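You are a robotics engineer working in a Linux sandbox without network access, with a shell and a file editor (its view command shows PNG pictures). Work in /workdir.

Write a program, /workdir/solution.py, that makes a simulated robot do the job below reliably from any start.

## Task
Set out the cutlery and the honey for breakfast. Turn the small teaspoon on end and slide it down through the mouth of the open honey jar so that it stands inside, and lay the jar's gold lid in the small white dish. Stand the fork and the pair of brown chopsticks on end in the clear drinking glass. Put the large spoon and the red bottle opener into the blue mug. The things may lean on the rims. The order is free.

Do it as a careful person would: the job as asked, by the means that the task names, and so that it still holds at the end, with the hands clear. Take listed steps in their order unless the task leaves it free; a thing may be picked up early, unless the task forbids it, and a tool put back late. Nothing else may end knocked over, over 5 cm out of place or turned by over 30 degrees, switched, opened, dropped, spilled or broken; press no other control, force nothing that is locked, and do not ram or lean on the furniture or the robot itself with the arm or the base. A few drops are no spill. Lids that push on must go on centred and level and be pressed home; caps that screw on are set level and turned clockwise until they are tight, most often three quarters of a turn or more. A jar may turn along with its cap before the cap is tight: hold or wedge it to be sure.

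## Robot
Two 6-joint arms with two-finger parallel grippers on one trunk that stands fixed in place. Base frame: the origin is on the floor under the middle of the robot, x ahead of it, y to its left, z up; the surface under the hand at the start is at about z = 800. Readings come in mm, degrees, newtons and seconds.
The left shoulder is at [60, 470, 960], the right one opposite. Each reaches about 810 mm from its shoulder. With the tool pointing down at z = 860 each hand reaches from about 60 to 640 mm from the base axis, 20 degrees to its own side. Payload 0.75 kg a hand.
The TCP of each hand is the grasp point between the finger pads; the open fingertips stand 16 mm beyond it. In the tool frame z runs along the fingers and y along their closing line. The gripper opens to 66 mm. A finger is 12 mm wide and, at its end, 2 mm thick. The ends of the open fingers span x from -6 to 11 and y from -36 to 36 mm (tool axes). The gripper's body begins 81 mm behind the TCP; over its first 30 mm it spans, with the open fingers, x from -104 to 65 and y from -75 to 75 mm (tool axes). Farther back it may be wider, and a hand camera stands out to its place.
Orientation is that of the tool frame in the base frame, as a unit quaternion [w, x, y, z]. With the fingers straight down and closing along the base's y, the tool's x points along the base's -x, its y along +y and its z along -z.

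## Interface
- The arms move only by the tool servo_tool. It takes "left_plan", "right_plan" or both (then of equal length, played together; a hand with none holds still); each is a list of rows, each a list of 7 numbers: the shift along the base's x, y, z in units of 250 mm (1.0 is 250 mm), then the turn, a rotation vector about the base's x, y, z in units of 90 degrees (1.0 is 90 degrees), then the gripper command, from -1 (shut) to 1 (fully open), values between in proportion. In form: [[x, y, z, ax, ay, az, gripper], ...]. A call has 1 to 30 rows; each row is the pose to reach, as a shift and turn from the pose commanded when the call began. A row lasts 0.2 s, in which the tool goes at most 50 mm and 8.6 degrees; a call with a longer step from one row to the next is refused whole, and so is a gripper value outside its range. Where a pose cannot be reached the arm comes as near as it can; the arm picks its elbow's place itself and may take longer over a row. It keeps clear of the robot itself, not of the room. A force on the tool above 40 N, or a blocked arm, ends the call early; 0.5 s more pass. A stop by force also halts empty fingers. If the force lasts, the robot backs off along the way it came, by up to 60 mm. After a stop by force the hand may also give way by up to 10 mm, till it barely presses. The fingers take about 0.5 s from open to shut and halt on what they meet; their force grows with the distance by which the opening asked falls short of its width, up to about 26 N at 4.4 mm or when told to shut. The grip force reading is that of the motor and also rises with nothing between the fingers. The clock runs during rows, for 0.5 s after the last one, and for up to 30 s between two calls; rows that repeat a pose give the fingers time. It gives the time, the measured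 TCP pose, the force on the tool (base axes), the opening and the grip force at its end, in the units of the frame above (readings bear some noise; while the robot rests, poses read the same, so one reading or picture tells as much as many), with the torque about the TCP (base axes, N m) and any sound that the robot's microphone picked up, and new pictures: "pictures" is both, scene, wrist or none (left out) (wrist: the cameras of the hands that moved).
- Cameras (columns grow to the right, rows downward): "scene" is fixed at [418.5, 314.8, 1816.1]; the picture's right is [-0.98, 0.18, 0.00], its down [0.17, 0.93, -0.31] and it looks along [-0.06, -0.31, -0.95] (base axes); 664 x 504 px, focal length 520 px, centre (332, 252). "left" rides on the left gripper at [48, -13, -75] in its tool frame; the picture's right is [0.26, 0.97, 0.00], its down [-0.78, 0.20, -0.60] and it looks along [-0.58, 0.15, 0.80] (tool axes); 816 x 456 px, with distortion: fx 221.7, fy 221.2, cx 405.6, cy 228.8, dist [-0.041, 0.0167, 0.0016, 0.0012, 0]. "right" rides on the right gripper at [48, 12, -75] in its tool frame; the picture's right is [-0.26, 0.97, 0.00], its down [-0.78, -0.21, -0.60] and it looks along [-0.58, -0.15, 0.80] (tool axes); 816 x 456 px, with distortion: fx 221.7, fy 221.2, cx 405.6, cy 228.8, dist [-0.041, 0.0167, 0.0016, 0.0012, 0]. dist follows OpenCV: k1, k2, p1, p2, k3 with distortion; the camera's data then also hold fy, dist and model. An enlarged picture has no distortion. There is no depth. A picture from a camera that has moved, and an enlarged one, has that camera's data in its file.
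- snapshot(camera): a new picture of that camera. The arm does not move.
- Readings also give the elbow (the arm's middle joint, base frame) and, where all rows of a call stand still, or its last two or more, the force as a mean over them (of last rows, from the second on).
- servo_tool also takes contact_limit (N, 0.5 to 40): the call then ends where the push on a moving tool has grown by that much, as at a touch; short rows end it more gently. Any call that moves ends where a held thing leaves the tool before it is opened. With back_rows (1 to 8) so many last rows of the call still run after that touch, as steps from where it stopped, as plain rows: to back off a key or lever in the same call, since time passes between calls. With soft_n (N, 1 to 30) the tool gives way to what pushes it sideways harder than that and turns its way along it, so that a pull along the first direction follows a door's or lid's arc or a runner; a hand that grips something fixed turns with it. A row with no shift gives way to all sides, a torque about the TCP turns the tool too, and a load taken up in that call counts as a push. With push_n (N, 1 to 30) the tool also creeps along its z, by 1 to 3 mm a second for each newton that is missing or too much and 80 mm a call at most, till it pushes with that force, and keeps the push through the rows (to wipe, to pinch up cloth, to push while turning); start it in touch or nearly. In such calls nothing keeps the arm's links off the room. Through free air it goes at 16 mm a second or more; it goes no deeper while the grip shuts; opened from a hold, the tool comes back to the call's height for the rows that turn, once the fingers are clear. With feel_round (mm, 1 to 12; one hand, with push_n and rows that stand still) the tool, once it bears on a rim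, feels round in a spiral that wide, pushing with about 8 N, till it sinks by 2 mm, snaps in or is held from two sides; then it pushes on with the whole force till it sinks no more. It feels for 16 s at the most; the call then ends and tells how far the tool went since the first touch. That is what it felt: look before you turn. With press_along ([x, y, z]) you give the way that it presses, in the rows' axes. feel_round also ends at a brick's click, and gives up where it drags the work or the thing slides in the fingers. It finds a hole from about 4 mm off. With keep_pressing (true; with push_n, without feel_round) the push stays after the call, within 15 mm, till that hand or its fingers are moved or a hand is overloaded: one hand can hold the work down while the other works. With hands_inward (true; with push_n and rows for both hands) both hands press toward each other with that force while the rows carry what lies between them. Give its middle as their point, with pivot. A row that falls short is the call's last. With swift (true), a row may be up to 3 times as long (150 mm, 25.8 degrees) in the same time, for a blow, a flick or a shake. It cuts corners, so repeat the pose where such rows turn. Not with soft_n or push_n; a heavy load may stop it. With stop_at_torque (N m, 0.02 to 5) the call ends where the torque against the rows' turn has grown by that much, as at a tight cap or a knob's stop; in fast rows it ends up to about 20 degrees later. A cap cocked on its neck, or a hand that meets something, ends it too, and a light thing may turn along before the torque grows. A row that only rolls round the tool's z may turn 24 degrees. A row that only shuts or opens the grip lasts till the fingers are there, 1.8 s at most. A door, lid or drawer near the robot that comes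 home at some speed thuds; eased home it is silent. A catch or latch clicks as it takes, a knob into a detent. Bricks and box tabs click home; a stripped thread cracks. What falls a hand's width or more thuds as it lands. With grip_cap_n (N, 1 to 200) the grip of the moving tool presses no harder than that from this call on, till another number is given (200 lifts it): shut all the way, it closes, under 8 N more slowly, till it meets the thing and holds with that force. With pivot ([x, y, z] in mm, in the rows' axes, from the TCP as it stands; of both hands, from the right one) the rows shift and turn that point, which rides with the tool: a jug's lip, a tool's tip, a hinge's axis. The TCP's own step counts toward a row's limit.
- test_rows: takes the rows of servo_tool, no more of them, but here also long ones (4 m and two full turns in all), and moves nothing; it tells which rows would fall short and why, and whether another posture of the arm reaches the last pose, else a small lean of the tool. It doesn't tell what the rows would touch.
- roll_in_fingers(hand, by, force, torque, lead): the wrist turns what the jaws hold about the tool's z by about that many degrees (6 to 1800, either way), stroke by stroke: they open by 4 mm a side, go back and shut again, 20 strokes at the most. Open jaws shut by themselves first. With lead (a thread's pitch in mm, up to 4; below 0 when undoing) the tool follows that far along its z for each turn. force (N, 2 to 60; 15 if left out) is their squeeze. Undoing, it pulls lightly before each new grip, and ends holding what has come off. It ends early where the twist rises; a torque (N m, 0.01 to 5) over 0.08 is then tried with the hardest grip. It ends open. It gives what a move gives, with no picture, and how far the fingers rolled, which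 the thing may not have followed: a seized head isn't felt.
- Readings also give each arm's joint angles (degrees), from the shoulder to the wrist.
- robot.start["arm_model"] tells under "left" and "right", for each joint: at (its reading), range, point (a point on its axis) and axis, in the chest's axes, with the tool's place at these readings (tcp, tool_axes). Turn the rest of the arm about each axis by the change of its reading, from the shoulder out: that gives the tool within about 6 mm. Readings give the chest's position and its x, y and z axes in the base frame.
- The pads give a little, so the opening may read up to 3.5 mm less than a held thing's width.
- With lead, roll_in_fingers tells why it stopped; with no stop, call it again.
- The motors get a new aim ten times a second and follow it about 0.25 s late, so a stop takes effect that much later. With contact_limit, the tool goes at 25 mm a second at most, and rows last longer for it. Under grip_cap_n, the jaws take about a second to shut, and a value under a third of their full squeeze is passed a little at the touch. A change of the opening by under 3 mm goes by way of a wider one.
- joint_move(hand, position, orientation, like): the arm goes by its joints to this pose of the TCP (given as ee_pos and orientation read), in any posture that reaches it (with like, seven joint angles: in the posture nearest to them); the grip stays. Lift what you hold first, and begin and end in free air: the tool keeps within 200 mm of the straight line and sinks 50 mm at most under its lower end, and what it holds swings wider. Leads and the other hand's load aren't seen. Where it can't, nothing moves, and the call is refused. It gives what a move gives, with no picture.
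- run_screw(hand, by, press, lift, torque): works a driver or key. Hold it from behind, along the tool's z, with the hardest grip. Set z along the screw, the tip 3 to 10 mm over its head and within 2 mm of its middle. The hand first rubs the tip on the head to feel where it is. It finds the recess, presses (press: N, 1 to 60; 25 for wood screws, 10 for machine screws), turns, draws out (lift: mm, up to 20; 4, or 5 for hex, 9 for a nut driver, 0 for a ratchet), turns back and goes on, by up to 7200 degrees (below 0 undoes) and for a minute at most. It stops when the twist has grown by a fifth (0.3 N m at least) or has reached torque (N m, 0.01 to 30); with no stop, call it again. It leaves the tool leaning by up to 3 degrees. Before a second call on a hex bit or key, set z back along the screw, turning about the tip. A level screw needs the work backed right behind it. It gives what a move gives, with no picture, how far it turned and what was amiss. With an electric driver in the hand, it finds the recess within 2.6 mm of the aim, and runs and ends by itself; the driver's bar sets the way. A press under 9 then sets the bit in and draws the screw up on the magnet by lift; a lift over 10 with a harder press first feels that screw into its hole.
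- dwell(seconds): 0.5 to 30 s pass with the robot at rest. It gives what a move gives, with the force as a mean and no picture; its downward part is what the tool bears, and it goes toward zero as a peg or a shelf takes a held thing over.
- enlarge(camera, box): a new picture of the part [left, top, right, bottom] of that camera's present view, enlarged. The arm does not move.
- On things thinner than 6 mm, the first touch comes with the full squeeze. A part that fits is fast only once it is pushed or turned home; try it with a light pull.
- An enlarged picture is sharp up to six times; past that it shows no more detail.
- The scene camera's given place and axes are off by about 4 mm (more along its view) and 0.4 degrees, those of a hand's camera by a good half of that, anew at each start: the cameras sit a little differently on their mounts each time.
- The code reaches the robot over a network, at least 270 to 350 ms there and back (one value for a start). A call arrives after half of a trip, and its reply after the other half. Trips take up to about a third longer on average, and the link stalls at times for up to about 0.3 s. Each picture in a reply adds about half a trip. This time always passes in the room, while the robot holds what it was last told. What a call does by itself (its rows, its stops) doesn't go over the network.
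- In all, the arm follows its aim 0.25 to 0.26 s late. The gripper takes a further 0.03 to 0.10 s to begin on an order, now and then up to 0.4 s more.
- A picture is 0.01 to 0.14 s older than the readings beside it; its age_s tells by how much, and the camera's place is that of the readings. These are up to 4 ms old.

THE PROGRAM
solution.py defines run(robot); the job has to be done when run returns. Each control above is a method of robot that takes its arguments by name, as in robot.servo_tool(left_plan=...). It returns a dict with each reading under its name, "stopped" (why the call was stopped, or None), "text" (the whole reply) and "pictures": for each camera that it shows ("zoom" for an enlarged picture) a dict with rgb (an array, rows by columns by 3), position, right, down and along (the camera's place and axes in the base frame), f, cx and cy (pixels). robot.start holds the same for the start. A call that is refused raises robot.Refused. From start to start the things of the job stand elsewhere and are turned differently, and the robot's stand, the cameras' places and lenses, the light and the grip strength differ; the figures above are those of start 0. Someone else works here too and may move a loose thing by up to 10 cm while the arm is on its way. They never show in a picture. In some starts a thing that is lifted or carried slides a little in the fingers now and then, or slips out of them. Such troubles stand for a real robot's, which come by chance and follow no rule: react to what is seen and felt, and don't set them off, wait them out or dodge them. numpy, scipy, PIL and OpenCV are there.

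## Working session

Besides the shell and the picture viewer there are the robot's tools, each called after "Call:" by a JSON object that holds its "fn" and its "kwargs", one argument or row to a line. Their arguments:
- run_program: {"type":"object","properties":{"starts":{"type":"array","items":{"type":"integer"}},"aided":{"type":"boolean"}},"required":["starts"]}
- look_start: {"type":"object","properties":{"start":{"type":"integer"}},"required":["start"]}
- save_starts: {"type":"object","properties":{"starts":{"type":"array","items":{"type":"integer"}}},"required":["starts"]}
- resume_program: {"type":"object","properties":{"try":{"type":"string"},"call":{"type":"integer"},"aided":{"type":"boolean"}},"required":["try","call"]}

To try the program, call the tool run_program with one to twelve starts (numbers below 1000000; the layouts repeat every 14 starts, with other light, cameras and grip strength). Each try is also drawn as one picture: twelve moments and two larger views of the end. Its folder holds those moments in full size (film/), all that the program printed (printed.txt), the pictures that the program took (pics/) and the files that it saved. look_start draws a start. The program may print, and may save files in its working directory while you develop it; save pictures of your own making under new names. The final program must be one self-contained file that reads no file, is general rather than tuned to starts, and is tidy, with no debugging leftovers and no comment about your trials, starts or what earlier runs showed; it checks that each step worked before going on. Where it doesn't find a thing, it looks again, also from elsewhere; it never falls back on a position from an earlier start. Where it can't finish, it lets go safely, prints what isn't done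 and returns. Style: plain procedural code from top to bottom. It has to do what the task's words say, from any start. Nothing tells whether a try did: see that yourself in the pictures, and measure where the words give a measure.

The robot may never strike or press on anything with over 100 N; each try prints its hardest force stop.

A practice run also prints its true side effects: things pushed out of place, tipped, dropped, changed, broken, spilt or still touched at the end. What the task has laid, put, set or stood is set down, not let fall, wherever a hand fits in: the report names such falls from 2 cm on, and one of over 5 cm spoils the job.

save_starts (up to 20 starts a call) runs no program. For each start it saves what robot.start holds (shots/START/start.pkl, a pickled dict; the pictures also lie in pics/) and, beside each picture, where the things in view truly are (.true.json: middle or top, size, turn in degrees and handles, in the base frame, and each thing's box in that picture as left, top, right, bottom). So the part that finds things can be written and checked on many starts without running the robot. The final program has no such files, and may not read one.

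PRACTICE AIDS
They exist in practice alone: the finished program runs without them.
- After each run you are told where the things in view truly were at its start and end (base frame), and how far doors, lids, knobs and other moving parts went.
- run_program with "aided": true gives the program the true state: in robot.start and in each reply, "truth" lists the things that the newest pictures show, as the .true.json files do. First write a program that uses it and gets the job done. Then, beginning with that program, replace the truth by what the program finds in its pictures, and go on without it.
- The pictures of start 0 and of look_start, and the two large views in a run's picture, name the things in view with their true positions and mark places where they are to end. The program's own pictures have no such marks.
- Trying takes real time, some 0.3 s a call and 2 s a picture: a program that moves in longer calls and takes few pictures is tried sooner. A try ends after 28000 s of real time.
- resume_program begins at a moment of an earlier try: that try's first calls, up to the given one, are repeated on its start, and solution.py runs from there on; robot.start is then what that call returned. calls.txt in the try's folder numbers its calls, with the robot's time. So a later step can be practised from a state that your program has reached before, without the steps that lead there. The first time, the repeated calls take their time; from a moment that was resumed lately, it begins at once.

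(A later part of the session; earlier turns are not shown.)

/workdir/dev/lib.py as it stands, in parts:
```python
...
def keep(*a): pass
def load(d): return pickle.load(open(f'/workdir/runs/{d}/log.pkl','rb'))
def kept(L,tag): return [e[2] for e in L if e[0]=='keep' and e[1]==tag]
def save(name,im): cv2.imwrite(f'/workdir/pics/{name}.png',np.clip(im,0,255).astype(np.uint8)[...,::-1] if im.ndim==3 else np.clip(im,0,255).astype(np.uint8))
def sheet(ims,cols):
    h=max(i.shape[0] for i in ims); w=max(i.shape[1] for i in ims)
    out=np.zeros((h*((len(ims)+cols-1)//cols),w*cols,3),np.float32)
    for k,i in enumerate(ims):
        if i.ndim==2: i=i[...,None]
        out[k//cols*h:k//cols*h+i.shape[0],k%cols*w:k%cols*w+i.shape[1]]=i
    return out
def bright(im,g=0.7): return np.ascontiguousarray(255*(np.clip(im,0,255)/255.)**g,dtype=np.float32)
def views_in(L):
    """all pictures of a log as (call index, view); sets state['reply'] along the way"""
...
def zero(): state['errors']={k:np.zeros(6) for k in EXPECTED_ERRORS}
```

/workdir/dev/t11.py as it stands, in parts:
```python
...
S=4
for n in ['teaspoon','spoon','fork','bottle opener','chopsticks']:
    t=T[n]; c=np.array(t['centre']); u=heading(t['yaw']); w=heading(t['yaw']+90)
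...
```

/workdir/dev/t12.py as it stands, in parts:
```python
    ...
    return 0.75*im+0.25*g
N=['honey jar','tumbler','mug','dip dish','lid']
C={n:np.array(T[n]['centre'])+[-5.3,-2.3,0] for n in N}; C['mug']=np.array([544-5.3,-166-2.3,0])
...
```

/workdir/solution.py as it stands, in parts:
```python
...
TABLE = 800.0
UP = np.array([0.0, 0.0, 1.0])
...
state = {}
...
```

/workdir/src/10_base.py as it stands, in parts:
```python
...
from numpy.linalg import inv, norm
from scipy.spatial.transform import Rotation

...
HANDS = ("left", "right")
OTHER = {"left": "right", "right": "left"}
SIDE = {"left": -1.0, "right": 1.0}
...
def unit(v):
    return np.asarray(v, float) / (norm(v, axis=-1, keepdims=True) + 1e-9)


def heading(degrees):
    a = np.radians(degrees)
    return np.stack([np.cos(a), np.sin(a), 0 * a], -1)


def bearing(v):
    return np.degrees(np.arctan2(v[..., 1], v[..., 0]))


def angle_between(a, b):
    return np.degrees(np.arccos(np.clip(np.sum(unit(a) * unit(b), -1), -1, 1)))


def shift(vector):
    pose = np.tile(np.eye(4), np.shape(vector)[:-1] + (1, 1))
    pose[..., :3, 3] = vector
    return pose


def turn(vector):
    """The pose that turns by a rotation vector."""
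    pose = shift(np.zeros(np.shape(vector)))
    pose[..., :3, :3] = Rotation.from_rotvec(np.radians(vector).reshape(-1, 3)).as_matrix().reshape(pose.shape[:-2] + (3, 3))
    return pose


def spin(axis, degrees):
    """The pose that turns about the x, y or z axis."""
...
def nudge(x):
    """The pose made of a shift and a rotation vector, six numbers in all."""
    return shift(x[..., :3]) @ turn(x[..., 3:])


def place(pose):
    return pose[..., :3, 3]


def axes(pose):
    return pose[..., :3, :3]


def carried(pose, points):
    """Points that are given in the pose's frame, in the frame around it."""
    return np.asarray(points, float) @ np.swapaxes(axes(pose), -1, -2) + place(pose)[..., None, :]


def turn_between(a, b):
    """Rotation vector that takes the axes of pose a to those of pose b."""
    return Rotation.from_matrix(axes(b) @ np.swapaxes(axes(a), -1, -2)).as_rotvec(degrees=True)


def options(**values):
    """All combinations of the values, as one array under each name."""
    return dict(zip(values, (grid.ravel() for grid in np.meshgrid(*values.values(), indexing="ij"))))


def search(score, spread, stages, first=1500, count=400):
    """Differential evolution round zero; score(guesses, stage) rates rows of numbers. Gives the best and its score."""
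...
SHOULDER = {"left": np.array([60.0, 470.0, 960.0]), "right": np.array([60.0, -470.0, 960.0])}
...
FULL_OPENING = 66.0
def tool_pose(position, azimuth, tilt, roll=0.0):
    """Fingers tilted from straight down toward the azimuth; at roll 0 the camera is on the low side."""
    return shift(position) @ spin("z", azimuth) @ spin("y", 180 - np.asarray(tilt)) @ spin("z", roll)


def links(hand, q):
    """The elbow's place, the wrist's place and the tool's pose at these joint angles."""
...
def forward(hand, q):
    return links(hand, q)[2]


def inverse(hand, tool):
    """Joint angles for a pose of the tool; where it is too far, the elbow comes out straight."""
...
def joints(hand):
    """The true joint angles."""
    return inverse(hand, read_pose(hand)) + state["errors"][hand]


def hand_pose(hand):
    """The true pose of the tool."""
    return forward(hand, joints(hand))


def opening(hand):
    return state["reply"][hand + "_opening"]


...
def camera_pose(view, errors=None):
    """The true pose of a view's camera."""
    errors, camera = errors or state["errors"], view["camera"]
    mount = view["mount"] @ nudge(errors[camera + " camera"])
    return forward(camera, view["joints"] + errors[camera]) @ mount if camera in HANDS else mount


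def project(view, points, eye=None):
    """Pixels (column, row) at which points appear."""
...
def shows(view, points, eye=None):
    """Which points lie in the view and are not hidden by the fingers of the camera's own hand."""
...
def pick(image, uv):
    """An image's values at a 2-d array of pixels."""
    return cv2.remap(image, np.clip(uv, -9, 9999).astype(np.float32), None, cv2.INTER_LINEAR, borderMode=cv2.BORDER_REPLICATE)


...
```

```bash
cd /workdir; cat > src/30_shapes.py <<'E'
# ---------------------------------------------------------------- the things' shapes

# A piece of cutlery lies along its own x, from the handle's end, with z up from the counter. Each row is a
# section: x, half width, height of its edges, and how far it bulges below and above them.
CUTLERY = {
    "teaspoon": [(0, 1, 1.5, 1, 1), (1.5, 3.3, 1.5, 1, 1), (6, 4.5, 2, 1, 1), (30, 4.2, 5, 1, 1), (70, 2.8, 11.5, 1, 1),
                 (85, 2.3, 12.5, 1, 1), (90, 3.5, 12, 2, 0), (93, 7.6, 11.5, 4, 0), (99, 11.6, 11, 7.5, 0),
                 (106, 13.8, 10.5, 9.5, 0), (113, 14.5, 10, 10, 0), (121, 13.6, 10, 9, 0), (128, 11.2, 9.5, 7, 0),
                 (133, 7.6, 9.5, 4.5, 0), (136, 3.5, 9.5, 2, 0), (137, 0.5, 9.5, 1, 0)],
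    "large spoon": [(0, 1.3, 1.5, 1, 1), (2, 4.4, 1.5, 1, 1), (8, 6, 2, 1, 1), (40, 5.6, 6.5, 1, 1), (94, 3.7, 15, 1, 1),
                    (114, 3, 16.5, 1, 1), (121, 4.7, 15.5, 2.5, 0), (125, 10.2, 15, 5, 0), (133, 15.6, 14, 10, 0),
                    (142, 18.5, 13.5, 12.5, 0), (152, 19.5, 13, 13, 0), (163, 18.3, 12.5, 11.5, 0), (172, 15, 12, 9, 0),
                    (179, 10.2, 12, 6, 0), (183, 4.7, 12, 2.5, 0), (184, 0.7, 12, 1, 0)],
    "fork": [(0, 1.2, 1.5, 1, 1), (2, 4, 1.5, 1, 1), (8, 5.5, 2, 1, 1), (40, 5, 5, 1, 1), (90, 3, 11, 1, 1),
             (110, 2.3, 12, 1, 1), (122, 3.2, 10, 1, 1), (131, 7, 7, 1, 1), (138, 11, 4.5, 1, 1), (146, 12.5, 2.5, 1, 1),
             (160, 12.3, 2, 1, 1), (178, 11.8, 8, 1, 1), (197, 11, 21, 1, 1)],
    "bottle opener": [(0, 3, 11, 3, 3), (3, 7, 11, 7, 7), (11, 10.5, 11, 10.5, 10.5), (32, 11.8, 11, 11, 11.8),
                      (60, 10.3, 11, 10.3, 10.3), (90, 7.7, 11, 7.7, 7.7), (92, 5.5, 11, 5.5, 5.5), (101, 5.5, 11, 5.5, 5.5),
                      (105, 12, 11, 1.5, 1.5), (113, 19, 11, 1.5, 1.5), (125, 20.3, 11, 1.5, 1.5), (138, 19, 11, 1.5, 1.5),
                      (144, 13, 11, 1.5, 1.5), (146, 2, 11, 1.5, 1.5)],
    "chopsticks": [(0, 7.7, 4, 3.5, 3.5), (26, 7.7, 4, 3.5, 3.5), (27, 8.5, 4, 4, 4), (77, 8.3, 4, 4, 4),
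                   (78, 7.2, 4, 3, 3), (230, 5, 4, 1.7, 1.7)],
}

# A round thing stands on its own origin. Each row is a circle that shows: radius and height. The rim comes first.
ROUND = {
    "jar": [(26, 96), (23, 96), (35, 68), (35, 3)],
    "glass": [(39.5, 92), (37.5, 92), (35, 2)],
    "mug": [(39.5, 95), (35.5, 95), (39, 2)],
    "dish": [(42.3, 30), (40, 30)],
    "lid": [(28.5, 14), (29.5, 1)],
}
FLOOR = {"jar": 5.0, "glass": 12.0, "mug": 7.0, "dish": 10.0}
GOALS = {"lid": "dish", "teaspoon": "jar", "bottle opener": "mug", "large spoon": "mug", "fork": "glass", "chopsticks": "glass"}


def length(name):
    return float(CUTLERY[name][-1][0])


def sections(name, x):
    """Half width, height, lower and upper bulge of a piece of cutlery at these distances from its handle's end."""
    rows = np.array(CUTLERY[name], float)
    return [np.interp(x, rows[:, 0], rows[:, k]) for k in (1, 2, 3, 4)]


def spine(name, x):
    """Points along the middle of a piece of cutlery, in its own frame."""
    _, z, below, above = sections(name, x)
    return np.stack([np.asarray(x, float), 0 * z, z + (above - below) / 2], -1)


def middle(name):
    return spine(name, length(name) / 2) if name in CUTLERY else np.zeros(3)


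def outline(name, eye):
    """Short strokes, as pairs of points in the thing's frame, along the edges that show from the point eye."""
    if name in CUTLERY:
        x = np.linspace(0, length(name), 40)
        x = np.r_[0, length(name) * 0.012, x[1:-1], length(name) * 0.988, length(name)]
        width, z, below, above = sections(name, x)
        sight = unit(eye - spine(name, x))
        sides = []
        for side in (1, -1):
            ny, nz = side * sight[:, 2], -side * sight[:, 1]
            depth = np.where(nz > 0, above, below)
            reach = np.hypot(width * ny, depth * nz) + 1e-6
            sides.append(np.stack([x, width ** 2 * ny / reach, z + depth ** 2 * nz / reach], -1)[::side])
        loop = np.vstack(sides)
        return np.stack([loop, np.roll(loop, 1, 0)], 1)
    strokes = []
    for radius, height in ROUND[name]:
        near = height < ROUND[name][0][1] - 5
        angles = bearing(eye) + (np.linspace(-80, 80, 13) if near else np.linspace(0, 360, 29))
        arc = radius * heading(angles) + height * UP
        strokes.append(np.stack([arc[1:], arc[:-1]], 1))
    return np.vstack(strokes)


# ---------------------------------------------------------------- fitting shapes to pictures

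BLURS = (4, 2, 1, 0.5)


def edge_field(image, noise=1.2):
    """The direction of the edges as a doubled angle; its length is near one on an edge that stands out."""
    image = cv2.GaussianBlur(image.astype(np.float32), (0, 0), 0.9)
    gx, gy = (cv2.Sobel(image, cv2.CV_32F, *order, scale=1 / 8) for order in ((1, 0), (0, 1)))
    xx, xy, yy = (gx * gx).mean(-1), (gx * gy).mean(-1), (gy * gy).mean(-1)
    around = cv2.GaussianBlur(np.sqrt(xx + yy), (0, 0), 8) ** 2
    return np.dstack([yy - xx, -2 * xy]) / (xx + yy + 2 * around + noise ** 2)[..., None]


def witness(view, name, pose):
    """What is needed to rate poses of a thing near this one by a view; None if too little of it shows."""
    eye = camera_pose(view)
    strokes = outline(name, place(inv(pose) @ eye))
    strokes = strokes[shows(view, carried(pose, strokes.mean(1)), eye)]
    if len(strokes) < 12:
        return None
    if "field" not in view:
        view["field"] = edge_field(view["rgb"].astype(np.float32) - view.get("before", 0))
    pixel = view["f"] / norm(carried(pose, [middle(name)]) - place(eye))
    fields = [cv2.GaussianBlur(view["field"], (0, 0), max(0.5, blur * pixel)) * max(1, blur) for blur in BLURS]
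    return {"view": view, "eye": eye, "strokes": strokes, "fields": fields}


def agreement(seen, poses, level):
    """How well the outline at each pose lies on the view's edges, stroke by stroke."""
    ends = project(seen["view"], carried(poses, seen["strokes"].reshape(-1, 3)), seen["eye"])
    a, b = ends[:, 0::2], ends[:, 1::2]
    dx, dy = np.moveaxis(b - a, -1, 0)
    field = pick(seen["fields"][level], (a + b) / 2)
    return (field[..., 0] * (dx * dx - dy * dy) + field[..., 1] * 2 * dx * dy) / (dx * dx + dy * dy + 0.1)


def fit(name, views, pose, spread, frame=None):
    """The pose near the given one at which a thing fits the views best, and the mean agreement there.

    spread gives the likely shifts and turns in the axes of frame, or about the thing's middle in the base's axes.
    """
    frame = shift(carried(pose, [middle(name)])[0]) if frame is None else frame
    spread = np.array(spread, float)
    witnesses = [seen for seen in (witness(view, name, pose) for view in views) if seen]
    if not witnesses:
        return pose, 0.0

    def rate(poses, level):
        return np.hstack([agreement(seen, poses, level) for seen in witnesses]).mean(-1)

    def score(guesses, level):
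        return (rate(frame @ nudge(guesses) @ inv(frame) @ pose, level)
                - 0.004 * np.sum((guesses / (spread + 1e-6)) ** 2, -1))

    best = frame @ nudge(search(score, spread, (0, 0, 1, 1, 1, 2, 2, 2, 3, 3, 3, 3))[0]) @ inv(frame) @ pose
    return best, float(rate(best[None], 3)[0])
E
cat >> dev/lib.py <<'E'
NAMES={'teaspoon':'teaspoon','spoon':'large spoon','fork':'fork','bottle opener':'bottle opener','chopsticks':'chopsticks','honey jar':'jar','tumbler':'glass','mug':'mug','dip dish':'dish','lid':'lid'}
def true_poses(truth):
    out={}
    for t in truth:
        n=NAMES.get(t['name'])
        if n in CUTLERY and 'centre' in t: out[n]=shift(np.r_[t['centre'][:2],TABLE])@spin('z',t['yaw'])@shift([-length(n)/2,0,0])
        elif n=='mug' and 'top' in t: out[n]=shift(np.r_[t['top'][:2],TABLE])@spin('z',t['yaw'])
        elif n and n!='mug' and 'centre' in t: out[n]=shift(np.r_[t['centre'][:2],TABLE])
    return out
def draw(view,items,crop=True,size=None,g=0.7,diff=False,margin=25):
    im=bright(view['rgb'],g) if not diff else np.ascontiguousarray(np.clip(128+1.5*(view['rgb'].astype(np.float32)-view['before']),0,255))
    U=[]
    for name,pose,col in items:
        st=outline(name,place(inv(pose)@camera_pose(view))); U.append((project(view,carried(pose,st.mean(1))),col))
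    A=np.vstack([u for u,c in U]); lo=np.zeros(2,int); h,w=im.shape[:2]
    if crop:
        lo=np.clip(A.min(0)-margin,0,[w-8,h-8]).astype(int); hi=np.clip(A.max(0)+margin,lo+8,[w,h]).astype(int); im=im[lo[1]:hi[1],lo[0]:hi[0]]
    k=1 if size is None else min(size[0]/im.shape[1],size[1]/im.shape[0])
    im=cv2.resize(im,None,fx=k,fy=k,interpolation=cv2.INTER_LINEAR if k>1 else cv2.INTER_AREA)
    for u,col in U:
        for p in (u-lo+0.5)*k-0.5: cv2.circle(im,(int(round(p[0])),int(round(p[1]))),1,col,-1)
    return im
def label(im,t): cv2.putText(im,t,(3,13),0,0.45,(255,255,0),1); return im
E
cat > dev/t16.py <<'E'
exec(open('/workdir/dev/lib.py').read())
L=load('004_start0'); state['errors']=pickle.load(open('dev/err4.pkl','rb'))
V=[v for n,v in views_in(L)]
T=kept(L,'T')[0]; P=true_poses([e for e in L if e[0]=='enlarge'][-1][2]['truth'])
top={NAMES[n]:V[19+i] for i,n in enumerate(T) if n in NAMES}
side={'large spoon':[30],'bottle opener':[31],'teaspoon':[33],'mug':[34],'jar':[35,45],'fork':[37],'chopsticks':[38],'lid':[39],'dish':[40,43],'glass':[41,44]}
ims=[]
for n in top:
    t=time.time()
    vs=[top[n]]+[V[i] for i in side[n]]
    p,s=fit(n,vs,P[n],[6,6,0,0,0,4 if n in CUTLERY else 0])
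    print(n,round(s,2),place(p)-place(P[n]),[round(float(agreement(witness(v,n,p),p[None],3).mean()),2) for v in vs if witness(v,n,p)],round(time.time()-t,2))
    for v in vs[:2]: ims.append(label(draw(v,[(n,p,(0,255,0))],size=(470,330)),n))
save('a',sheet(ims,4))
E
OMP_NUM_THREADS=1 python3 dev/t16.py
```

```text
teaspoon 0.49 [-4.7 -1.2  0. ] [0.44, 0.57] 0.69
fork 0.39 [-4.6 -3.7  0. ] [0.44, 0.35] 0.79
chopsticks 0.36 [-6.  -2.1  0. ] [0.42, 0.3] 0.72
bottle opener 0.53 [-6.3 -3.2  0. ] [0.53] 0.33
large spoon 0.36 [-6.6  0.   0. ] [0.46, 0.26] 0.8
lid 0.35 [-4.1 -0.9  0. ] [0.5, 0.21] 0.79
dish 0.36 [-3.7 -2.5  0. ] [0.41, 0.2, 0.47] 1.17
mug 0.4 [-6.  -3.5  0. ] [0.4, 0.4] 0.65
glass 0.35 [-3.7 -2.3  0. ] [0.28, 0.5, 0.39] 0.81
jar 0.22 [-2.8 -2.3  0. ] [0.25, 0.25, 0.18] 0.88
```

View /workdir/pics/a.png

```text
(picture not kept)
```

```bash
cd /workdir; ls src dev; python3 - <<'E'
import pickle,numpy as np
s=pickle.load(open('shots/0/start.pkl','rb'))
m=s['arm_model']
print(m['right'] if len(str(m['right']))<2500 else str(m['right'])[:2500])
print([k for k in s])
E
```

```text
dev:
__pycache__
build.py
err4.pkl
exp1.py
kin.py
lib.py
loc1.pkl
loc3.pkl
loc6.pkl
t1.py
t10.py
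t11.py
t12.py
t13.py
t14.py
t15.py
t16.py
t2.py
t3.py
t4.py
t5.py
t6.py
t7.py
t8.py
t9.py
vis.py
wrap.py

src:
10_base.py
20_calib.py
30_shapes.py
{'at': [60.92, 20.82, 0.0, 57.37, 0.12, 102.51, 60.79], 'range': [[-175.0, 175.0], [-104.0, 70.0], [0.0, 0.0], [2.0, 178.0], [-175.0, 175.0], [-105.0, 126.0], [-175.0, 175.0]], 'point': [[60.0, -470.0, -48.1], [60.0, -470.0, 0.0], [60.0, -470.0, 0.0], [138.9, -328.2, 259.3], [234.0, -157.1, 300.2], [281.6, -71.6, 320.7], [280.8, -72.6, 216.0]], 'axis': [[0.0, 0.0, 1.0], [-0.8739, 0.486, 0.0], [0.0, 0.0, 0.0], [-0.8739, 0.486, 0.0], [0.4757, 0.8554, 0.2048], [-0.8742, 0.4856, 0.002], [-0.0077, -0.0097, -0.9999]], 'slides': [False, False, False, False, False, False, False], 'tcp': [280.1, -73.5, 121.0], 'tool_axes': [[-1.0, -0.002, 0.0069], [-0.002, 1.0, -0.0096], [-0.0069, -0.0096, -0.9999]]}
['stopped', 'text', 't', 'left_ee_pos', 'left_orientation', 'left_wrist_force', 'left_wrist_torque', 'left_opening', 'left_finger_force', 'left_joint angles', 'left_elbow', 'right_ee_pos', 'right_orientation', 'right_wrist_force', 'right_wrist_torque', 'right_opening', 'right_finger_force', 'right_joint angles', 'right_elbow', 'chest position', 'chest axes', 'pictures', 'arm_model']
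```

```bash
cd /workdir; cat > src/50_space.py <<'E'
# ---------------------------------------------------------------- free space

JOINT_RANGE = np.array([[-120, -98, 28, -169, 24, -169], [120, 64, 165, 169, 116, 169]], float)
WALLS = {"jar": (23, 35, 96), "glass": (34, 39.5, 92), "mug": (35, 39.5, 95), "dish": (39, 42.5, 30), "lid": (-99, 30, 14)}
CLUTTER_HEIGHT = 50.0
PINCH = np.array([2.0, 0.0, 12.0])

# Balls (x, y, z, radius) in the tool's frame. A finger's y counts from its pad.
FINGER = np.array([(2, 2, 12, 5), (2, 4, 1, 8), (-5, 8, -15, 10), (6, 8, -15, 10), (-11, 11, -32, 13), (10, 11, -32, 13),
                   (-17, 13, -50, 15), (14, 13, -50, 15), (-11, 13, -68, 16), (10, 13, -68, 16)], float)
PALM = np.array([(0, y, -88, 26) for y in (-58, -29, 0, 29, 58)]
                + [(-12, 0, -115, 35), (-12, 0, -150, 35), (-92, -8, -116, 27), (-92, 8, -116, 27), (-62, 0, -118, 27),
                   (53, -14, -84, 18), (53, 14, -84, 18), (35, 0, -100, 20), (0, 0, -168, 46), (0, 0, -200, 48)], float)


def balls_at(pose, balls):
    centres = carried(pose, balls[:, :3])
    return np.concatenate([centres, np.broadcast_to(balls[:, 3:], centres.shape[:-1] + (1,))], -1)


def thing_balls(name):
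    """Balls that fill a piece of cutlery, the lid or the mug's handle, in the thing's frame."""
    if name == "lid":
        return np.array([np.r_[22 * heading(a)[:2], 7, 7.5] for a in range(0, 360, 30)])
    if name == "mug":
        return np.array([(x, 0, z, 12) for x in (50, 66) for z in (28, 44, 60, 76)], float)
    x = np.linspace(4, length(name) - 4, 16)
    width, _, below, above = sections(name, x)
    radius = np.maximum(np.minimum(width, 6), np.maximum(width / 2.5, (below + above) / 2))
    rows = [np.c_[spine(name, x) + side * (width - radius)[:, None] * [0, 1, 0], radius][width > radius + 1] for side in (1, -1)]
    return np.vstack([np.c_[spine(name, x), radius]] + rows)


def arm_balls(hand, q, gap):
    """Balls that fill the fingers, the rest of the hand and the forearm, in that order."""
    elbow, wrist, tool = links(hand, q)
    finger = FINGER + [0, gap / 2, 0, 0]
    forearm = np.stack([wrist + t * (elbow - wrist) for t in (0.2, 0.4, 0.6, 0.8, 1)], -2)
    return np.concatenate([balls_at(tool, np.vstack([finger, finger * [1, -1, 1, 1], PALM])),
                           np.concatenate([forearm, 0 * forearm[..., :1] + 42], -1)], -2)


def distances(balls, obstacles):
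    """Each ball's distance from the nearest of the obstacles, which are balls too; far ones come out as 99."""
    room = np.full(balls.shape[:-1], 99.0)
    reach = balls[..., 3:] + obstacles[:, 3].max() + 40
    near = np.all((balls[..., :3] > obstacles[:, :3].min(0) - reach) & (balls[..., :3] < obstacles[:, :3].max(0) + reach), -1)
    if near.any():
        room[near] = (cdist(balls[near][:, :3], obstacles[:, :3]) - obstacles[:, 3]).min(1) - balls[near][:, 3]
    return room


def from_things(balls, without=()):
    """The least distance between these balls and the things on the counter."""
    room = np.full(balls.shape[:-1], 99.0)
    low = balls[..., 2] - balls[..., 3] < TABLE + 280
    part, least = balls[low], room[low]
    for name, pose in state["things"].items():
        if name in without:
            continue
        if name in WALLS:
            inner, outer, height = WALLS[name]
            radius = np.hypot(*(part[:, :2] - place(pose)[:2]).T)
            out, up = np.maximum(inner - radius, radius - outer), part[:, 2] - place(pose)[2] - height
            wall = np.hypot(np.maximum(out, 0), np.maximum(up, 0)) + np.minimum(np.maximum(out, up), 0)
            least = np.minimum(least, wall - part[:, 3])
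        if name in CUTLERY or name == "mug":
            least = np.minimum(least, distances(part, balls_at(pose, thing_balls(name))))
    room[low] = least
    return room.min(-1)


def clearance(hand, q, gap, without=()):
    """Room round the arm at each row of joint angles; the fingers' distance from the counter is not counted."""
    balls = arm_balls(hand, q, gap)
    x, y, z, r = np.moveaxis(balls, -1, 0)
    row = min([place(state["things"][name])[0] for name in FLOOR if name in state["things"]], default=0)
    floor = np.where(x + r > row, TABLE + CLUTTER_HEIGHT, TABLE + 10)
    room = np.minimum(np.minimum(770 - x, 620 - np.abs(y)), np.where(np.arange(len(r.T)) < 2 * len(FINGER), 999, z - floor)) - r
    other = OTHER[hand]
    stands = np.array([np.r_[SHOULDER[h] - drop * UP, 85] for h in HANDS for drop in (20, 110)])
    arm = arm_balls(other, joints(other), FULL_OPENING) + [0, 0, 0, 12]
    robot = np.minimum(distances(balls, arm).min(-1), distances(balls[..., :-5, :], stands).min(-1))
    return np.minimum(np.minimum(room.min(-1), robot), from_things(balls, without))


def joint_room(hand, q):
    """Degrees to the nearest end of the range that the program uses."""
    q = q - state["errors"][hand]
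    return np.minimum(q - JOINT_RANGE[0], JOINT_RANGE[1] - q).min(-1)


def shortfall(value, wanted):
    """Zero where the value is at least what is wanted, one where it is zero, and growing as a square."""
    return np.maximum(1 - value / wanted, 0) ** 2


def route(hand, goal, gap, held=None):
    """A short, smooth and free path of joint angles to the goal, or None. held is (name, pose in the hand)."""
    start = joints(hand)
    without = held[:1] if held else ()
    other = arm_balls(OTHER[hand], joints(OTHER[hand]), FULL_OPENING)

    def paths(bends, count):
        t = np.linspace(0, 1, count)[:, None]
        return start + t * (goal - start) + np.sin(np.pi * t * [1, 2, 3]) @ bends.reshape(-1, 3, 6)

    def room_along(q):
        tool = forward(hand, q)
        room = np.minimum(clearance(hand, q, gap, without), place(tool)[..., 2] - TABLE - 18)
        if not held:
            return room, place(tool)
        balls = balls_at(tool @ held[1], thing_balls(held[0]))
        free = np.minimum((balls[..., 2] - balls[..., 3] - TABLE).min(-1), distances(balls, other).min(-1))
        return np.minimum(room, np.minimum(free, from_things(balls, without))), balls[..., :3].mean(-2)

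    def score(bends, _):
        q = paths(bends, 26)
        room, track = room_along(q)
        steps = np.diff(track, axis=1)
        cost = (np.sum(np.diff(q, axis=1) ** 2, (1, 2)) / 1000 + np.sum(steps ** 2, (1, 2)) / (1000 if held else 8000)
                + np.sum(shortfall(room, 35) + 10 * shortfall(room, 14) + 3 * shortfall(joint_room(hand, q), 3), 1))
        return -cost - (track[..., 2].mean(1) / 25 if held else 0)

    for size in (0, 1, 2):
        spread = size * np.outer([1, 0.5, 0.3], [8, 10, 12, 15, 15, 15]).ravel()
        bends = search(score, spread, range(14), 300, 120)[0] if size else spread
        q = paths(bends, 120)[0]
        room = room_along(q)[0]
        wanted = min(room[0] - 2, room[-1] - 2, 8 if size else 35)
        if room.min() >= wanted and joint_room(hand, q).min() >= min(joint_room(hand, start), 0) - 2 and (size or not held):
            return q
    return None


def line(hand, a, b):
    """Joint angles along the straight way from pose a to pose b."""
    t = np.linspace(0, 1, 12)[:, None]
    return inverse(hand, shift(place(a) + t * (place(b) - place(a))) @ turn(t * turn_between(a, b)) @ shift(-place(a)) @ a)


# ---------------------------------------------------------------- moving

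def droop(hand, q):
    """By how much each joint rests off its command through weight, and by how much more or less through friction."""
    def energy(q):
        elbow, wrist, tool = links(hand, q)
        return 9.81e-3 * (0.9 * carried(tool, [[-20, 0, -110]])[..., 0, 2] + 0.48 * wrist[..., 2] + 0.89 * elbow[..., 2])

    torque = (energy(q[..., None, :]) - energy(q[..., None, :] + 0.01 * np.eye(6))) / np.radians(0.01)
    return ([0, 0.29, 0.35, 0, 0, 0] + torque * [0, 0.135, 0, 0.7, 0.22, 0],
            0.85 * ([0.2, 0.54, 0.5, 0.18, 0.4, 0.3] + np.abs(torque) * [0, 0.075, 0, 0, 0, 0]))


def follow(robot, hand, path, gap=None, pace=1.0, rest=2):
    """Take the hand along a path of true joint angles, with the fingers at gap; False if the move was stopped."""
    arm = state["arms"][hand]
    arm["gap"] = arm["gap"] if gap is None else gap
    q = np.vstack([joints(hand), path])
    q = np.array([np.interp(np.linspace(0, len(q) - 1, 600), np.arange(len(q)), column) for column in q.T]).T
    sag, friction = droop(hand, q)
    slack = [arm["slack"]]
    for step in np.diff(q, axis=0):
        slack.append(np.clip(slack[-1] + step / 0.06, -1, 1))
    ahead = q + friction * slack - sag
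    commands = arm["aim"] + ahead - ahead[0]

    tools = forward(hand, commands)
    rows_needed = np.r_[0, np.cumsum(np.maximum(norm(np.diff(place(tools), axis=0), axis=1) / 30,
                                                norm(turn_between(tools[:-1], tools[1:]), axis=1) / 6))] / pace
    marks = np.linspace(0, rows_needed[-1], int(rows_needed[-1]) + 2)[1:]
    stops = np.array([np.interp(marks, rows_needed, column) for column in commands.T]).T
    stops = np.vstack([stops] + [stops[-1]] * rest)
    for part in np.array_split(stops, -(-len(stops) // 30)):
        base, tools = forward(hand, arm["aim"]), forward(hand, part)
        rows = np.c_[(place(tools) - place(base)) / 250, turn_between(base, tools) / 90,
                     np.full(len(part), 2 * arm["gap"] / FULL_OPENING - 1)]
        state["reply"] = robot.servo_tool(**{hand + "_plan": rows.tolist()})
        arm["aim"] = part[-1]
        if state["reply"]["stopped"]:
            q = joints(hand)
            arm.update(aim=q - state["errors"][hand] - droop(hand, q)[0], slack=np.zeros(6))
            return False
    arm["slack"] = slack[-1]
    keep("follow", (hand, q[-1], joints(hand), arm["aim"], arm["slack"], arm["gap"], state["errors"][hand]))  # DEV
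    return True


def reach(robot, hand, tool, gap=None, pace=0.6, within=1.5):
    """Go straight to a pose of the tool and correct till it is reached; False if the move was stopped."""
    for attempt in range(4):
        now = hand_pose(hand)
        if attempt and norm(place(tool) - place(now)) < within and norm(turn_between(now, tool)) < within / 2:
            break
        if not follow(robot, hand, line(hand, now, tool)[1:], gap, pace):
            return False
    return True


def travel(robot, hand, goal, gap=None, held=None):
    """Go to these joint angles round all that is in the way; False if there is no way or the move was stopped."""
    path = route(hand, goal, max(opening(hand), gap or 0), held)
    return path is not None and follow(robot, hand, path[1:], gap, 0.8 if held else 1.2)


def set_fingers(robot, hand, gap):
    return follow(robot, hand, joints(hand), gap, rest=4)


def parking(hand):
    return tool_pose([270, -SIDE[hand] * 480, 1060], SIDE[hand] * 30, 10)


def park(robot, hand):
    """Take an empty hand out of the scene camera's way."""
    goal = inverse(hand, parking(hand))
    return np.abs(goal - joints(hand)).max() < 4 or travel(robot, hand, goal, FULL_OPENING)
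E
sed -i 's/^from scipy.spatial.transform import Rotation/from scipy.spatial.distance import cdist\nfrom scipy.spatial.transform import Rotation/' src/10_base.py
cat > src/60_plan.py <<'E'
# ---------------------------------------------------------------- planning

# Where a piece may be held: which end goes down (1 the head, -1 the handle), the grip's distance from the
# handle's end, and a cost.
HOLDS = {"teaspoon": [(1, 22, 0), (1, 14, 0.3)],
         "bottle opener": [(1, 32, 0), (1, 22, 0.3)],
         "large spoon": [(1, 66, 0.5), (1, 50, 0.7), (-1, 108, 0)],
         "fork": [(1, 84, 0.3), (1, 66, 0.5), (-1, 110, 0)],
         "chopsticks": [(1, 112, 0), (1, 92, 0.2), (-1, 112, 0.2), (-1, 128, 0.5)]}
LOOK_HEIGHT, LIFT, RIM_GAP, DROP, BACK_OFF = 90.0, 35.0, 18.0, 4.0, 70.0
IMPOSSIBLE = 1000.0


def barred(allowed):
    return np.where(allowed, 0, IMPOSSIBLE)


def breadth(name, x):
    return 2 * ROUND["lid"][1][0] if name == "lid" else 2 * float(sections(name, x)[0])


def grasp_pose(name, pose, hold):
    """The tool's pose for a hold on a thing that lies at this pose; the lower fingertip is on the counter."""
    if name == "lid":
        spot, azimuth = carried(pose, [7 * UP])[0], hold["azimuth"]
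    else:
        spot, azimuth = carried(pose, [spine(name, hold["x"])])[0], bearing(hold["end"] * pose[:3, 0])
    tool = spin("z", azimuth) @ spin("x", hold["bank"]) @ tool_pose(np.zeros(3), 0, hold["tilt"], hold["roll"])
    tips = carried(tool, [(x, y * hold["gap"] / 2, 16) for x in (-4, 8) for y in (-1, 1)])
    height = TABLE + (4 if name == "lid" else 0) - tips[:, 2].min()
    return shift(np.r_[(spot - axes(tool) @ PINCH)[:2], height]) @ tool


def grasps(name, pose):
    """The holds that a hand can take on a thing at this pose, each with its cost; the best comes first."""
    if name == "lid":
        holds = [dict(azimuth=azimuth, tilt=tilt, roll=roll, bank=0, gap=FULL_OPENING, end=0, x=0, cost=tilt / 20)
                 for azimuth in range(0, 360, 20) for tilt, roll in ((0, 0), (14, 0), (14, 180), (26, 0))]
    else:
        holds = [dict(end=end, x=x, tilt=tilt, roll=roll, bank=bank, gap=breadth(name, x) + (22 if bank == 0 else 16),
                      cost=cost + ((tilt - 14) / 22) ** 2 + (bank / 9) ** 2)
                 for end, x, cost in HOLDS[name] for tilt in (-22, -12, -3, 6, 14, 22, 30)
                 for roll in (0, 180) for bank in (0, -10, 10, -19, 19)]
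    tools = np.array([grasp_pose(name, pose, hold) for hold in holds])
    found = []
    for hand in HANDS:
        q = inverse(hand, shift(np.outer([0, LIFT, LOOK_HEIGHT], UP)) @ tools[:, None])
        spare = np.where(np.ptp(q, axis=1).max(-1) < 60, joint_room(hand, q).min(-1), -1)
        for k in np.flatnonzero(spare > 0):
            room = clearance(hand, q[k], holds[k]["gap"], [name]).min()
            if room > 2:
                cost = holds[k]["cost"] + 4 * shortfall(room, 16) + 2 * shortfall(spare[k], 10)
                found.append(dict(holds[k], hand=hand, tool=tools[k], lifted=q[k, 1], cost=cost))
    return sorted(found, key=lambda hold: hold["cost"])


def ends(name, end):
    """The middle of the part that goes down first, and the direction toward it, in a piece's frame."""
    low, high = (spine(name, x) for x in (length(name) - 22, 10)[::end])
    return low, unit(low - high)


def settings(name, hold, in_hand):
    """Poses of the tool that would leave a held thing in its vessel, with their costs."""
    vessel = GOALS[name]
    bottom = place(state["things"][vessel]) + (FLOOR[vessel] + DROP) * UP
    if name == "lid":
        return shift(bottom + 3 * UP) @ spin("z", np.arange(0, 360, 15)) @ inv(in_hand), np.zeros(24)
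    shared = any(GOALS[other] == vessel for other in state["done"])
    spots = [(0, 0)] + ([(r, a) for r in (11, 20) for a in range(0, 360, 45)] if shared else [(8, 180)] * (vessel != "jar"))
    o = options(azimuth=np.arange(-150, 151, 12.5), lean=(0, 7) if vessel == "jar" else (0, 12), spot=np.arange(len(spots)))
    low, down = ends(name, hold["end"])
    tools = tool_pose(np.zeros(3), o["azimuth"], 90 - hold["tilt"] - o["lean"], 180 - hold["roll"])
    now = axes(tools @ in_hand) @ down
    wanted = -unit(UP + np.tan(np.radians(o["lean"]))[:, None] * heading(o["azimuth"]))
    tools = turn(unit(np.cross(now, wanted)) * angle_between(now, wanted)[:, None]) @ tools
    radius, angle = np.array(spots)[o["spot"]].T
    target = bottom + radius[:, None] * heading(o["azimuth"] + angle)
    balls = balls_at(tools @ in_hand, thing_balls(name))
    offset = np.c_[carried(tools @ in_hand, [low])[:, 0, :2], (balls[..., 2] - balls[..., 3]).min(-1)]
    return shift(target - offset) @ tools, np.where(o["lean"] > 0, 0, 0.4 if vessel == "jar" else 1.5)


def release_gap(name, hold):
    return breadth(name, hold["x"]) + (5 if name == "lid" else 24)


def placing(name, hold, in_hand, start, near=0.0):
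    """The best way to put a held thing into its vessel, coming from the joint angles start, or None.

    It tells the tool's poses above the rim, at the release and drawn back. near favours ways close to start.
    """
    hand, vessel = hold["hand"], GOALS[name]
    down, cost = settings(name, hold, in_hand)
    rise = WALLS[vessel][2] - FLOOR[vessel] - DROP + RIM_GAP
    away = 0 * place(down) + 50 * UP if name == "lid" else 10 * UP - BACK_OFF * unit(down[:, :3, 2] * [1, 1, 0])
    steps = np.stack([0 * away + t * rise * UP for t in (1, 0.75, 0.5, 0.25, 0)] + [away / 2, away], 1)
    tools = shift(steps) @ down[:, None]
    q = inverse(hand, tools)
    spare = np.where(np.abs(np.diff(q, axis=1)).max((1, 2)) < 25, joint_room(hand, q).min(-1), -1)
    ok = np.flatnonzero(spare > 0)
    if not len(ok):
        return None
    tools, q = tools[ok], q[ok]
    without = [name, vessel] if name == "lid" else [name]
    room = clearance(hand, q, release_gap(name, hold), without).min(-1)
    inside = from_things(balls_at(tools[:, :5] @ in_hand, thing_balls(name)), [name]).min(-1)
    change = norm(q[:, 0] - start, axis=-1)
    cost = (cost[ok] + 5 * shortfall(room, 18) + 5 * shortfall(inside, 12) + 2 * shortfall(spare[ok], 10)
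            + (change / 170) ** 2 + near * change + barred((room > 1) & (inside > -3)))
    k = cost.argmin()
    if cost[k] >= IMPOSSIBLE:
        return None
    return {"above": tools[k, 0], "down": tools[k, 4], "back": tools[k, 6], "joints": q[k], "cost": cost[k],
            "room": room[k], "inside": inside[k]}


def best_plan(name, pose, limit=40):
    """The cheapest pair of a hold and a placing for a thing that lies at this pose, or None."""
    best = None
    for hold in grasps(name, pose)[:limit]:
        if best and hold["cost"] > best["cost"] - 1:
            break
        way = placing(name, hold, inv(hold["tool"]) @ pose, hold["lifted"])
        if way and (not best or hold["cost"] + way["cost"] < best["cost"]):
            best = {"hold": hold, "way": way, "cost": hold["cost"] + way["cost"]}
    return best


def viewpoint(hand, targets, worker, across):
    """Joint angles from which a hand's camera sees the targets, best along the direction across, or None.

    worker holds the balls of the other arm in the postures that it is going to take.
    """
    o = options(azimuth=np.arange(-170, 171, 10), tilt=(45, 58, 70), distance=(240, 300, 370, 450), roll=(0, 180))
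    sight = tool_pose(np.zeros(3), o["azimuth"], o["tilt"], o["roll"])
    eyes = targets.mean(0) - o["distance"][:, None] * sight[:, :3, 2]
    q = inverse(hand, shift(eyes) @ sight @ spin("y", 20) @ shift([-48, 0, 75]))
    ok = joint_room(hand, q) > 2
    q, eyes, sight, distance = q[ok], eyes[ok], sight[ok, :3, 2], o["distance"][ok]
    if not len(q):
        return None
    room = np.minimum(clearance(hand, q, FULL_OPENING), distances(arm_balls(hand, q, FULL_OPENING), worker).min(-1) - 20)
    rays = targets[:, None] + np.linspace(45, 240, 10)[:, None] * unit(eyes[:, None] - targets)[:, :, None]
    rays = np.concatenate([rays, 0 * rays[..., :1]], -1)
    hidden = np.minimum(distances(rays, worker).min(-1), from_things(rays))
    cost = (4 * shortfall(room, 40) + 4 * shortfall(hidden, 12).clip(0, 1).mean(-1) + distance / 300 + 2 * (1 - np.abs(sight @ across))
            + norm(q - joints(hand), axis=-1) / 200 + barred(room > 15))
    return q[cost.argmin()] if cost.min() < IMPOSSIBLE else None
E
cat > dev/t17.py <<'E'
exec(open('/workdir/dev/lib.py').read())
zero()
def fake(poses):
    r={}
    for h,p in poses.items():
        x,y,z,w=Rotation.from_matrix(axes(p)).as_quat(); r[h+'_ee_pos']=place(p); r[h+'_orientation']=[w,x,y,z]; r[h+'_opening']=66
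    state['reply']=r
for k in (map(int,sys.argv[1:]) if len(sys.argv)>1 else range(14)):
    T=true_poses(__import__('json').load(open(glob.glob(f'shots/{k}/pics/*scene*.true.json')[0]))['things'])
    if len(T)<10: print(k,'missing',[n for n in list(GOALS)+list(FLOOR) if n not in T])
    state['things']=T; state['done']=[]
    for n in GOALS:
        if n not in T or GOALS[n] not in T: continue
        fake({h:parking(h) for h in HANDS}); t=time.time()
        p=best_plan(n,T[n]); t1=time.time()-t
        if not p: print(k,n,'NONE',len(grasps(n,T[n])),place(T[n]),bearing(T[n][:3,0]),place(T[GOALS[n]])); del T[n]; continue
        h,w=p['hold'],p['way']; H=inv(h['tool'])@T[n]
        worker=arm_balls(h['hand'],np.vstack([h['lifted'],w['joints'][[0,4,6]]]),40).reshape(-1,4)
        v=viewpoint(OTHER[h['hand']],place(T[GOALS[n]])+np.outer([96,130,180],UP),worker,w['down'][:3,1])
        fake({h['hand']:forward(h['hand'],h['lifted']),OTHER[h['hand']]:forward(OTHER[h['hand']],v) if v is not None else parking(OTHER[h['hand']])}); t=time.time()
        r=route(h['hand'],w['joints'][0],10,(n,H))
        print(k,n[:6],h['hand'][0],'end',h['end'],'x',h['x'],'t',h['tilt'],'r',h['roll'],'b',h['bank'],'c %.1f %.1f'%(h['cost'],w['cost']),'az %.0f room %.0f in %.0f'%(bearing(w['down'][:3,2]),w['room'],w['inside']),'view' if v is not None else 'NOVIEW','' if r is not None else 'NOROUTE','%.1fs %.1fs'%(t1,time.time()-t))
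        # where it would stand
        S=w['down']@H
        if n!='lid':
            low,down=ends(n,h['end']); c=carried(S,[low])[0]; az=bearing(w['down'][:3,2])
            S=shift(c-12*heading(az))@turn(heading(az+90)*(32-angle_between(axes(S)@down,-UP)))@shift(-c)@S
        T[n]=S; state['done'].append(n)
E
OMP_NUM_THREADS=1 python3 dev/t17.py 0 1 2 3
```

```text
0 missing ['mug']
0 lid l end 0 x 0 t 0 r 0 b 0 c 0.0 0.3 az 0 room 49 in 9 view  0.3s 3.2s
0 teaspo r end 1 x 22 t 14 r 180 b -10 c 1.2 0.6 az -0 room 25 in 9 view  0.2s 3.6s
0 fork l end -1 x 110 t 14 r 0 b 0 c 0.0 0.3 az -100 room 24 in 22 view  0.6s 4.1s
0 chopst l end 1 x 112 t 14 r 0 b 0 c 0.0 1.6 az -87 room 27 in 6 view  4.0s 5.0s
1 lid l end 0 x 0 t 0 r 0 b 0 c 0.0 0.2 az 15 room 49 in 9 view  0.4s 4.3s
1 teaspo r end 1 x 22 t 6 r 180 b 0 c 0.1 2.0 az 50 room 19 in 9 view  0.8s 4.8s
1 bottle r end 1 x 32 t 14 r 0 b 0 c 0.0 0.4 az -12 room 18 in 12 view  0.5s 4.1s
1 large  r end -1 x 108 t 14 r 180 b 0 c 0.0 4.1 az -25 room 12 in 5 view  12.9s 4.5s
1 fork l end 1 x 84 t 14 r 0 b 0 c 0.3 0.3 az 0 room 28 in 13 view  1.1s 5.4s
1 chopst r end 1 x 92 t 22 r 180 b 0 c 0.5 3.6 az -0 room 20 in 2 view  9.3s 5.5s
2 lid l end 0 x 0 t 0 r 0 b 0 c 0.0 0.3 az 20 room 49 in 9 view  0.4s 4.6s
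2 teaspo r end 1 x 22 t 14 r 180 b 0 c 0.0 0.7 az -0 room 24 in 9 view  0.5s 3.7s
2 bottle r end 1 x 32 t 14 r 0 b 0 c 0.0 0.4 az -12 room 23 in 12 view  0.4s 3.8s
2 large  r end -1 x 108 t 6 r 180 b -10 c 1.4 4.5 az -25 room 11 in 5 view  8.6s 4.1s
2 fork l end 1 x 84 t 14 r 0 b 0 c 0.3 0.3 az 0 room 28 in 13 view  0.7s 5.0s
2 chopst l end 1 x 92 t 22 r 180 b 0 c 0.3 3.7 az -0 room 20 in 2 view  7.9s 5.2s
3 lid l end 0 x 0 t 0 r 0 b 0 c 0.0 0.3 az 15 room 49 in 9 view  0.3s 4.2s
3 teaspo l end 1 x 14 t 14 r 180 b 10 c 3.6 0.6 az 0 room 32 in 9 view  0.6s 5.3s
3 bottle r end 1 x 32 t 14 r 0 b 0 c 0.0 0.5 az 0 room 18 in 12 view  0.7s 5.2s
3 large  r end -1 x 108 t 6 r 180 b 0 c 0.1 5.1 az 12 room 10 in 5 view  4.6s 3.8s
3 fork l end -1 x 110 t 14 r 0 b 0 c 0.0 0.3 az 13 room 28 in 22 view  0.6s 3.9s
3 chopst l end 1 x 112 t 14 r 180 b 0 c 0.0 1.6 az -100 room 20 in 6 view  6.0s 5.5s
```

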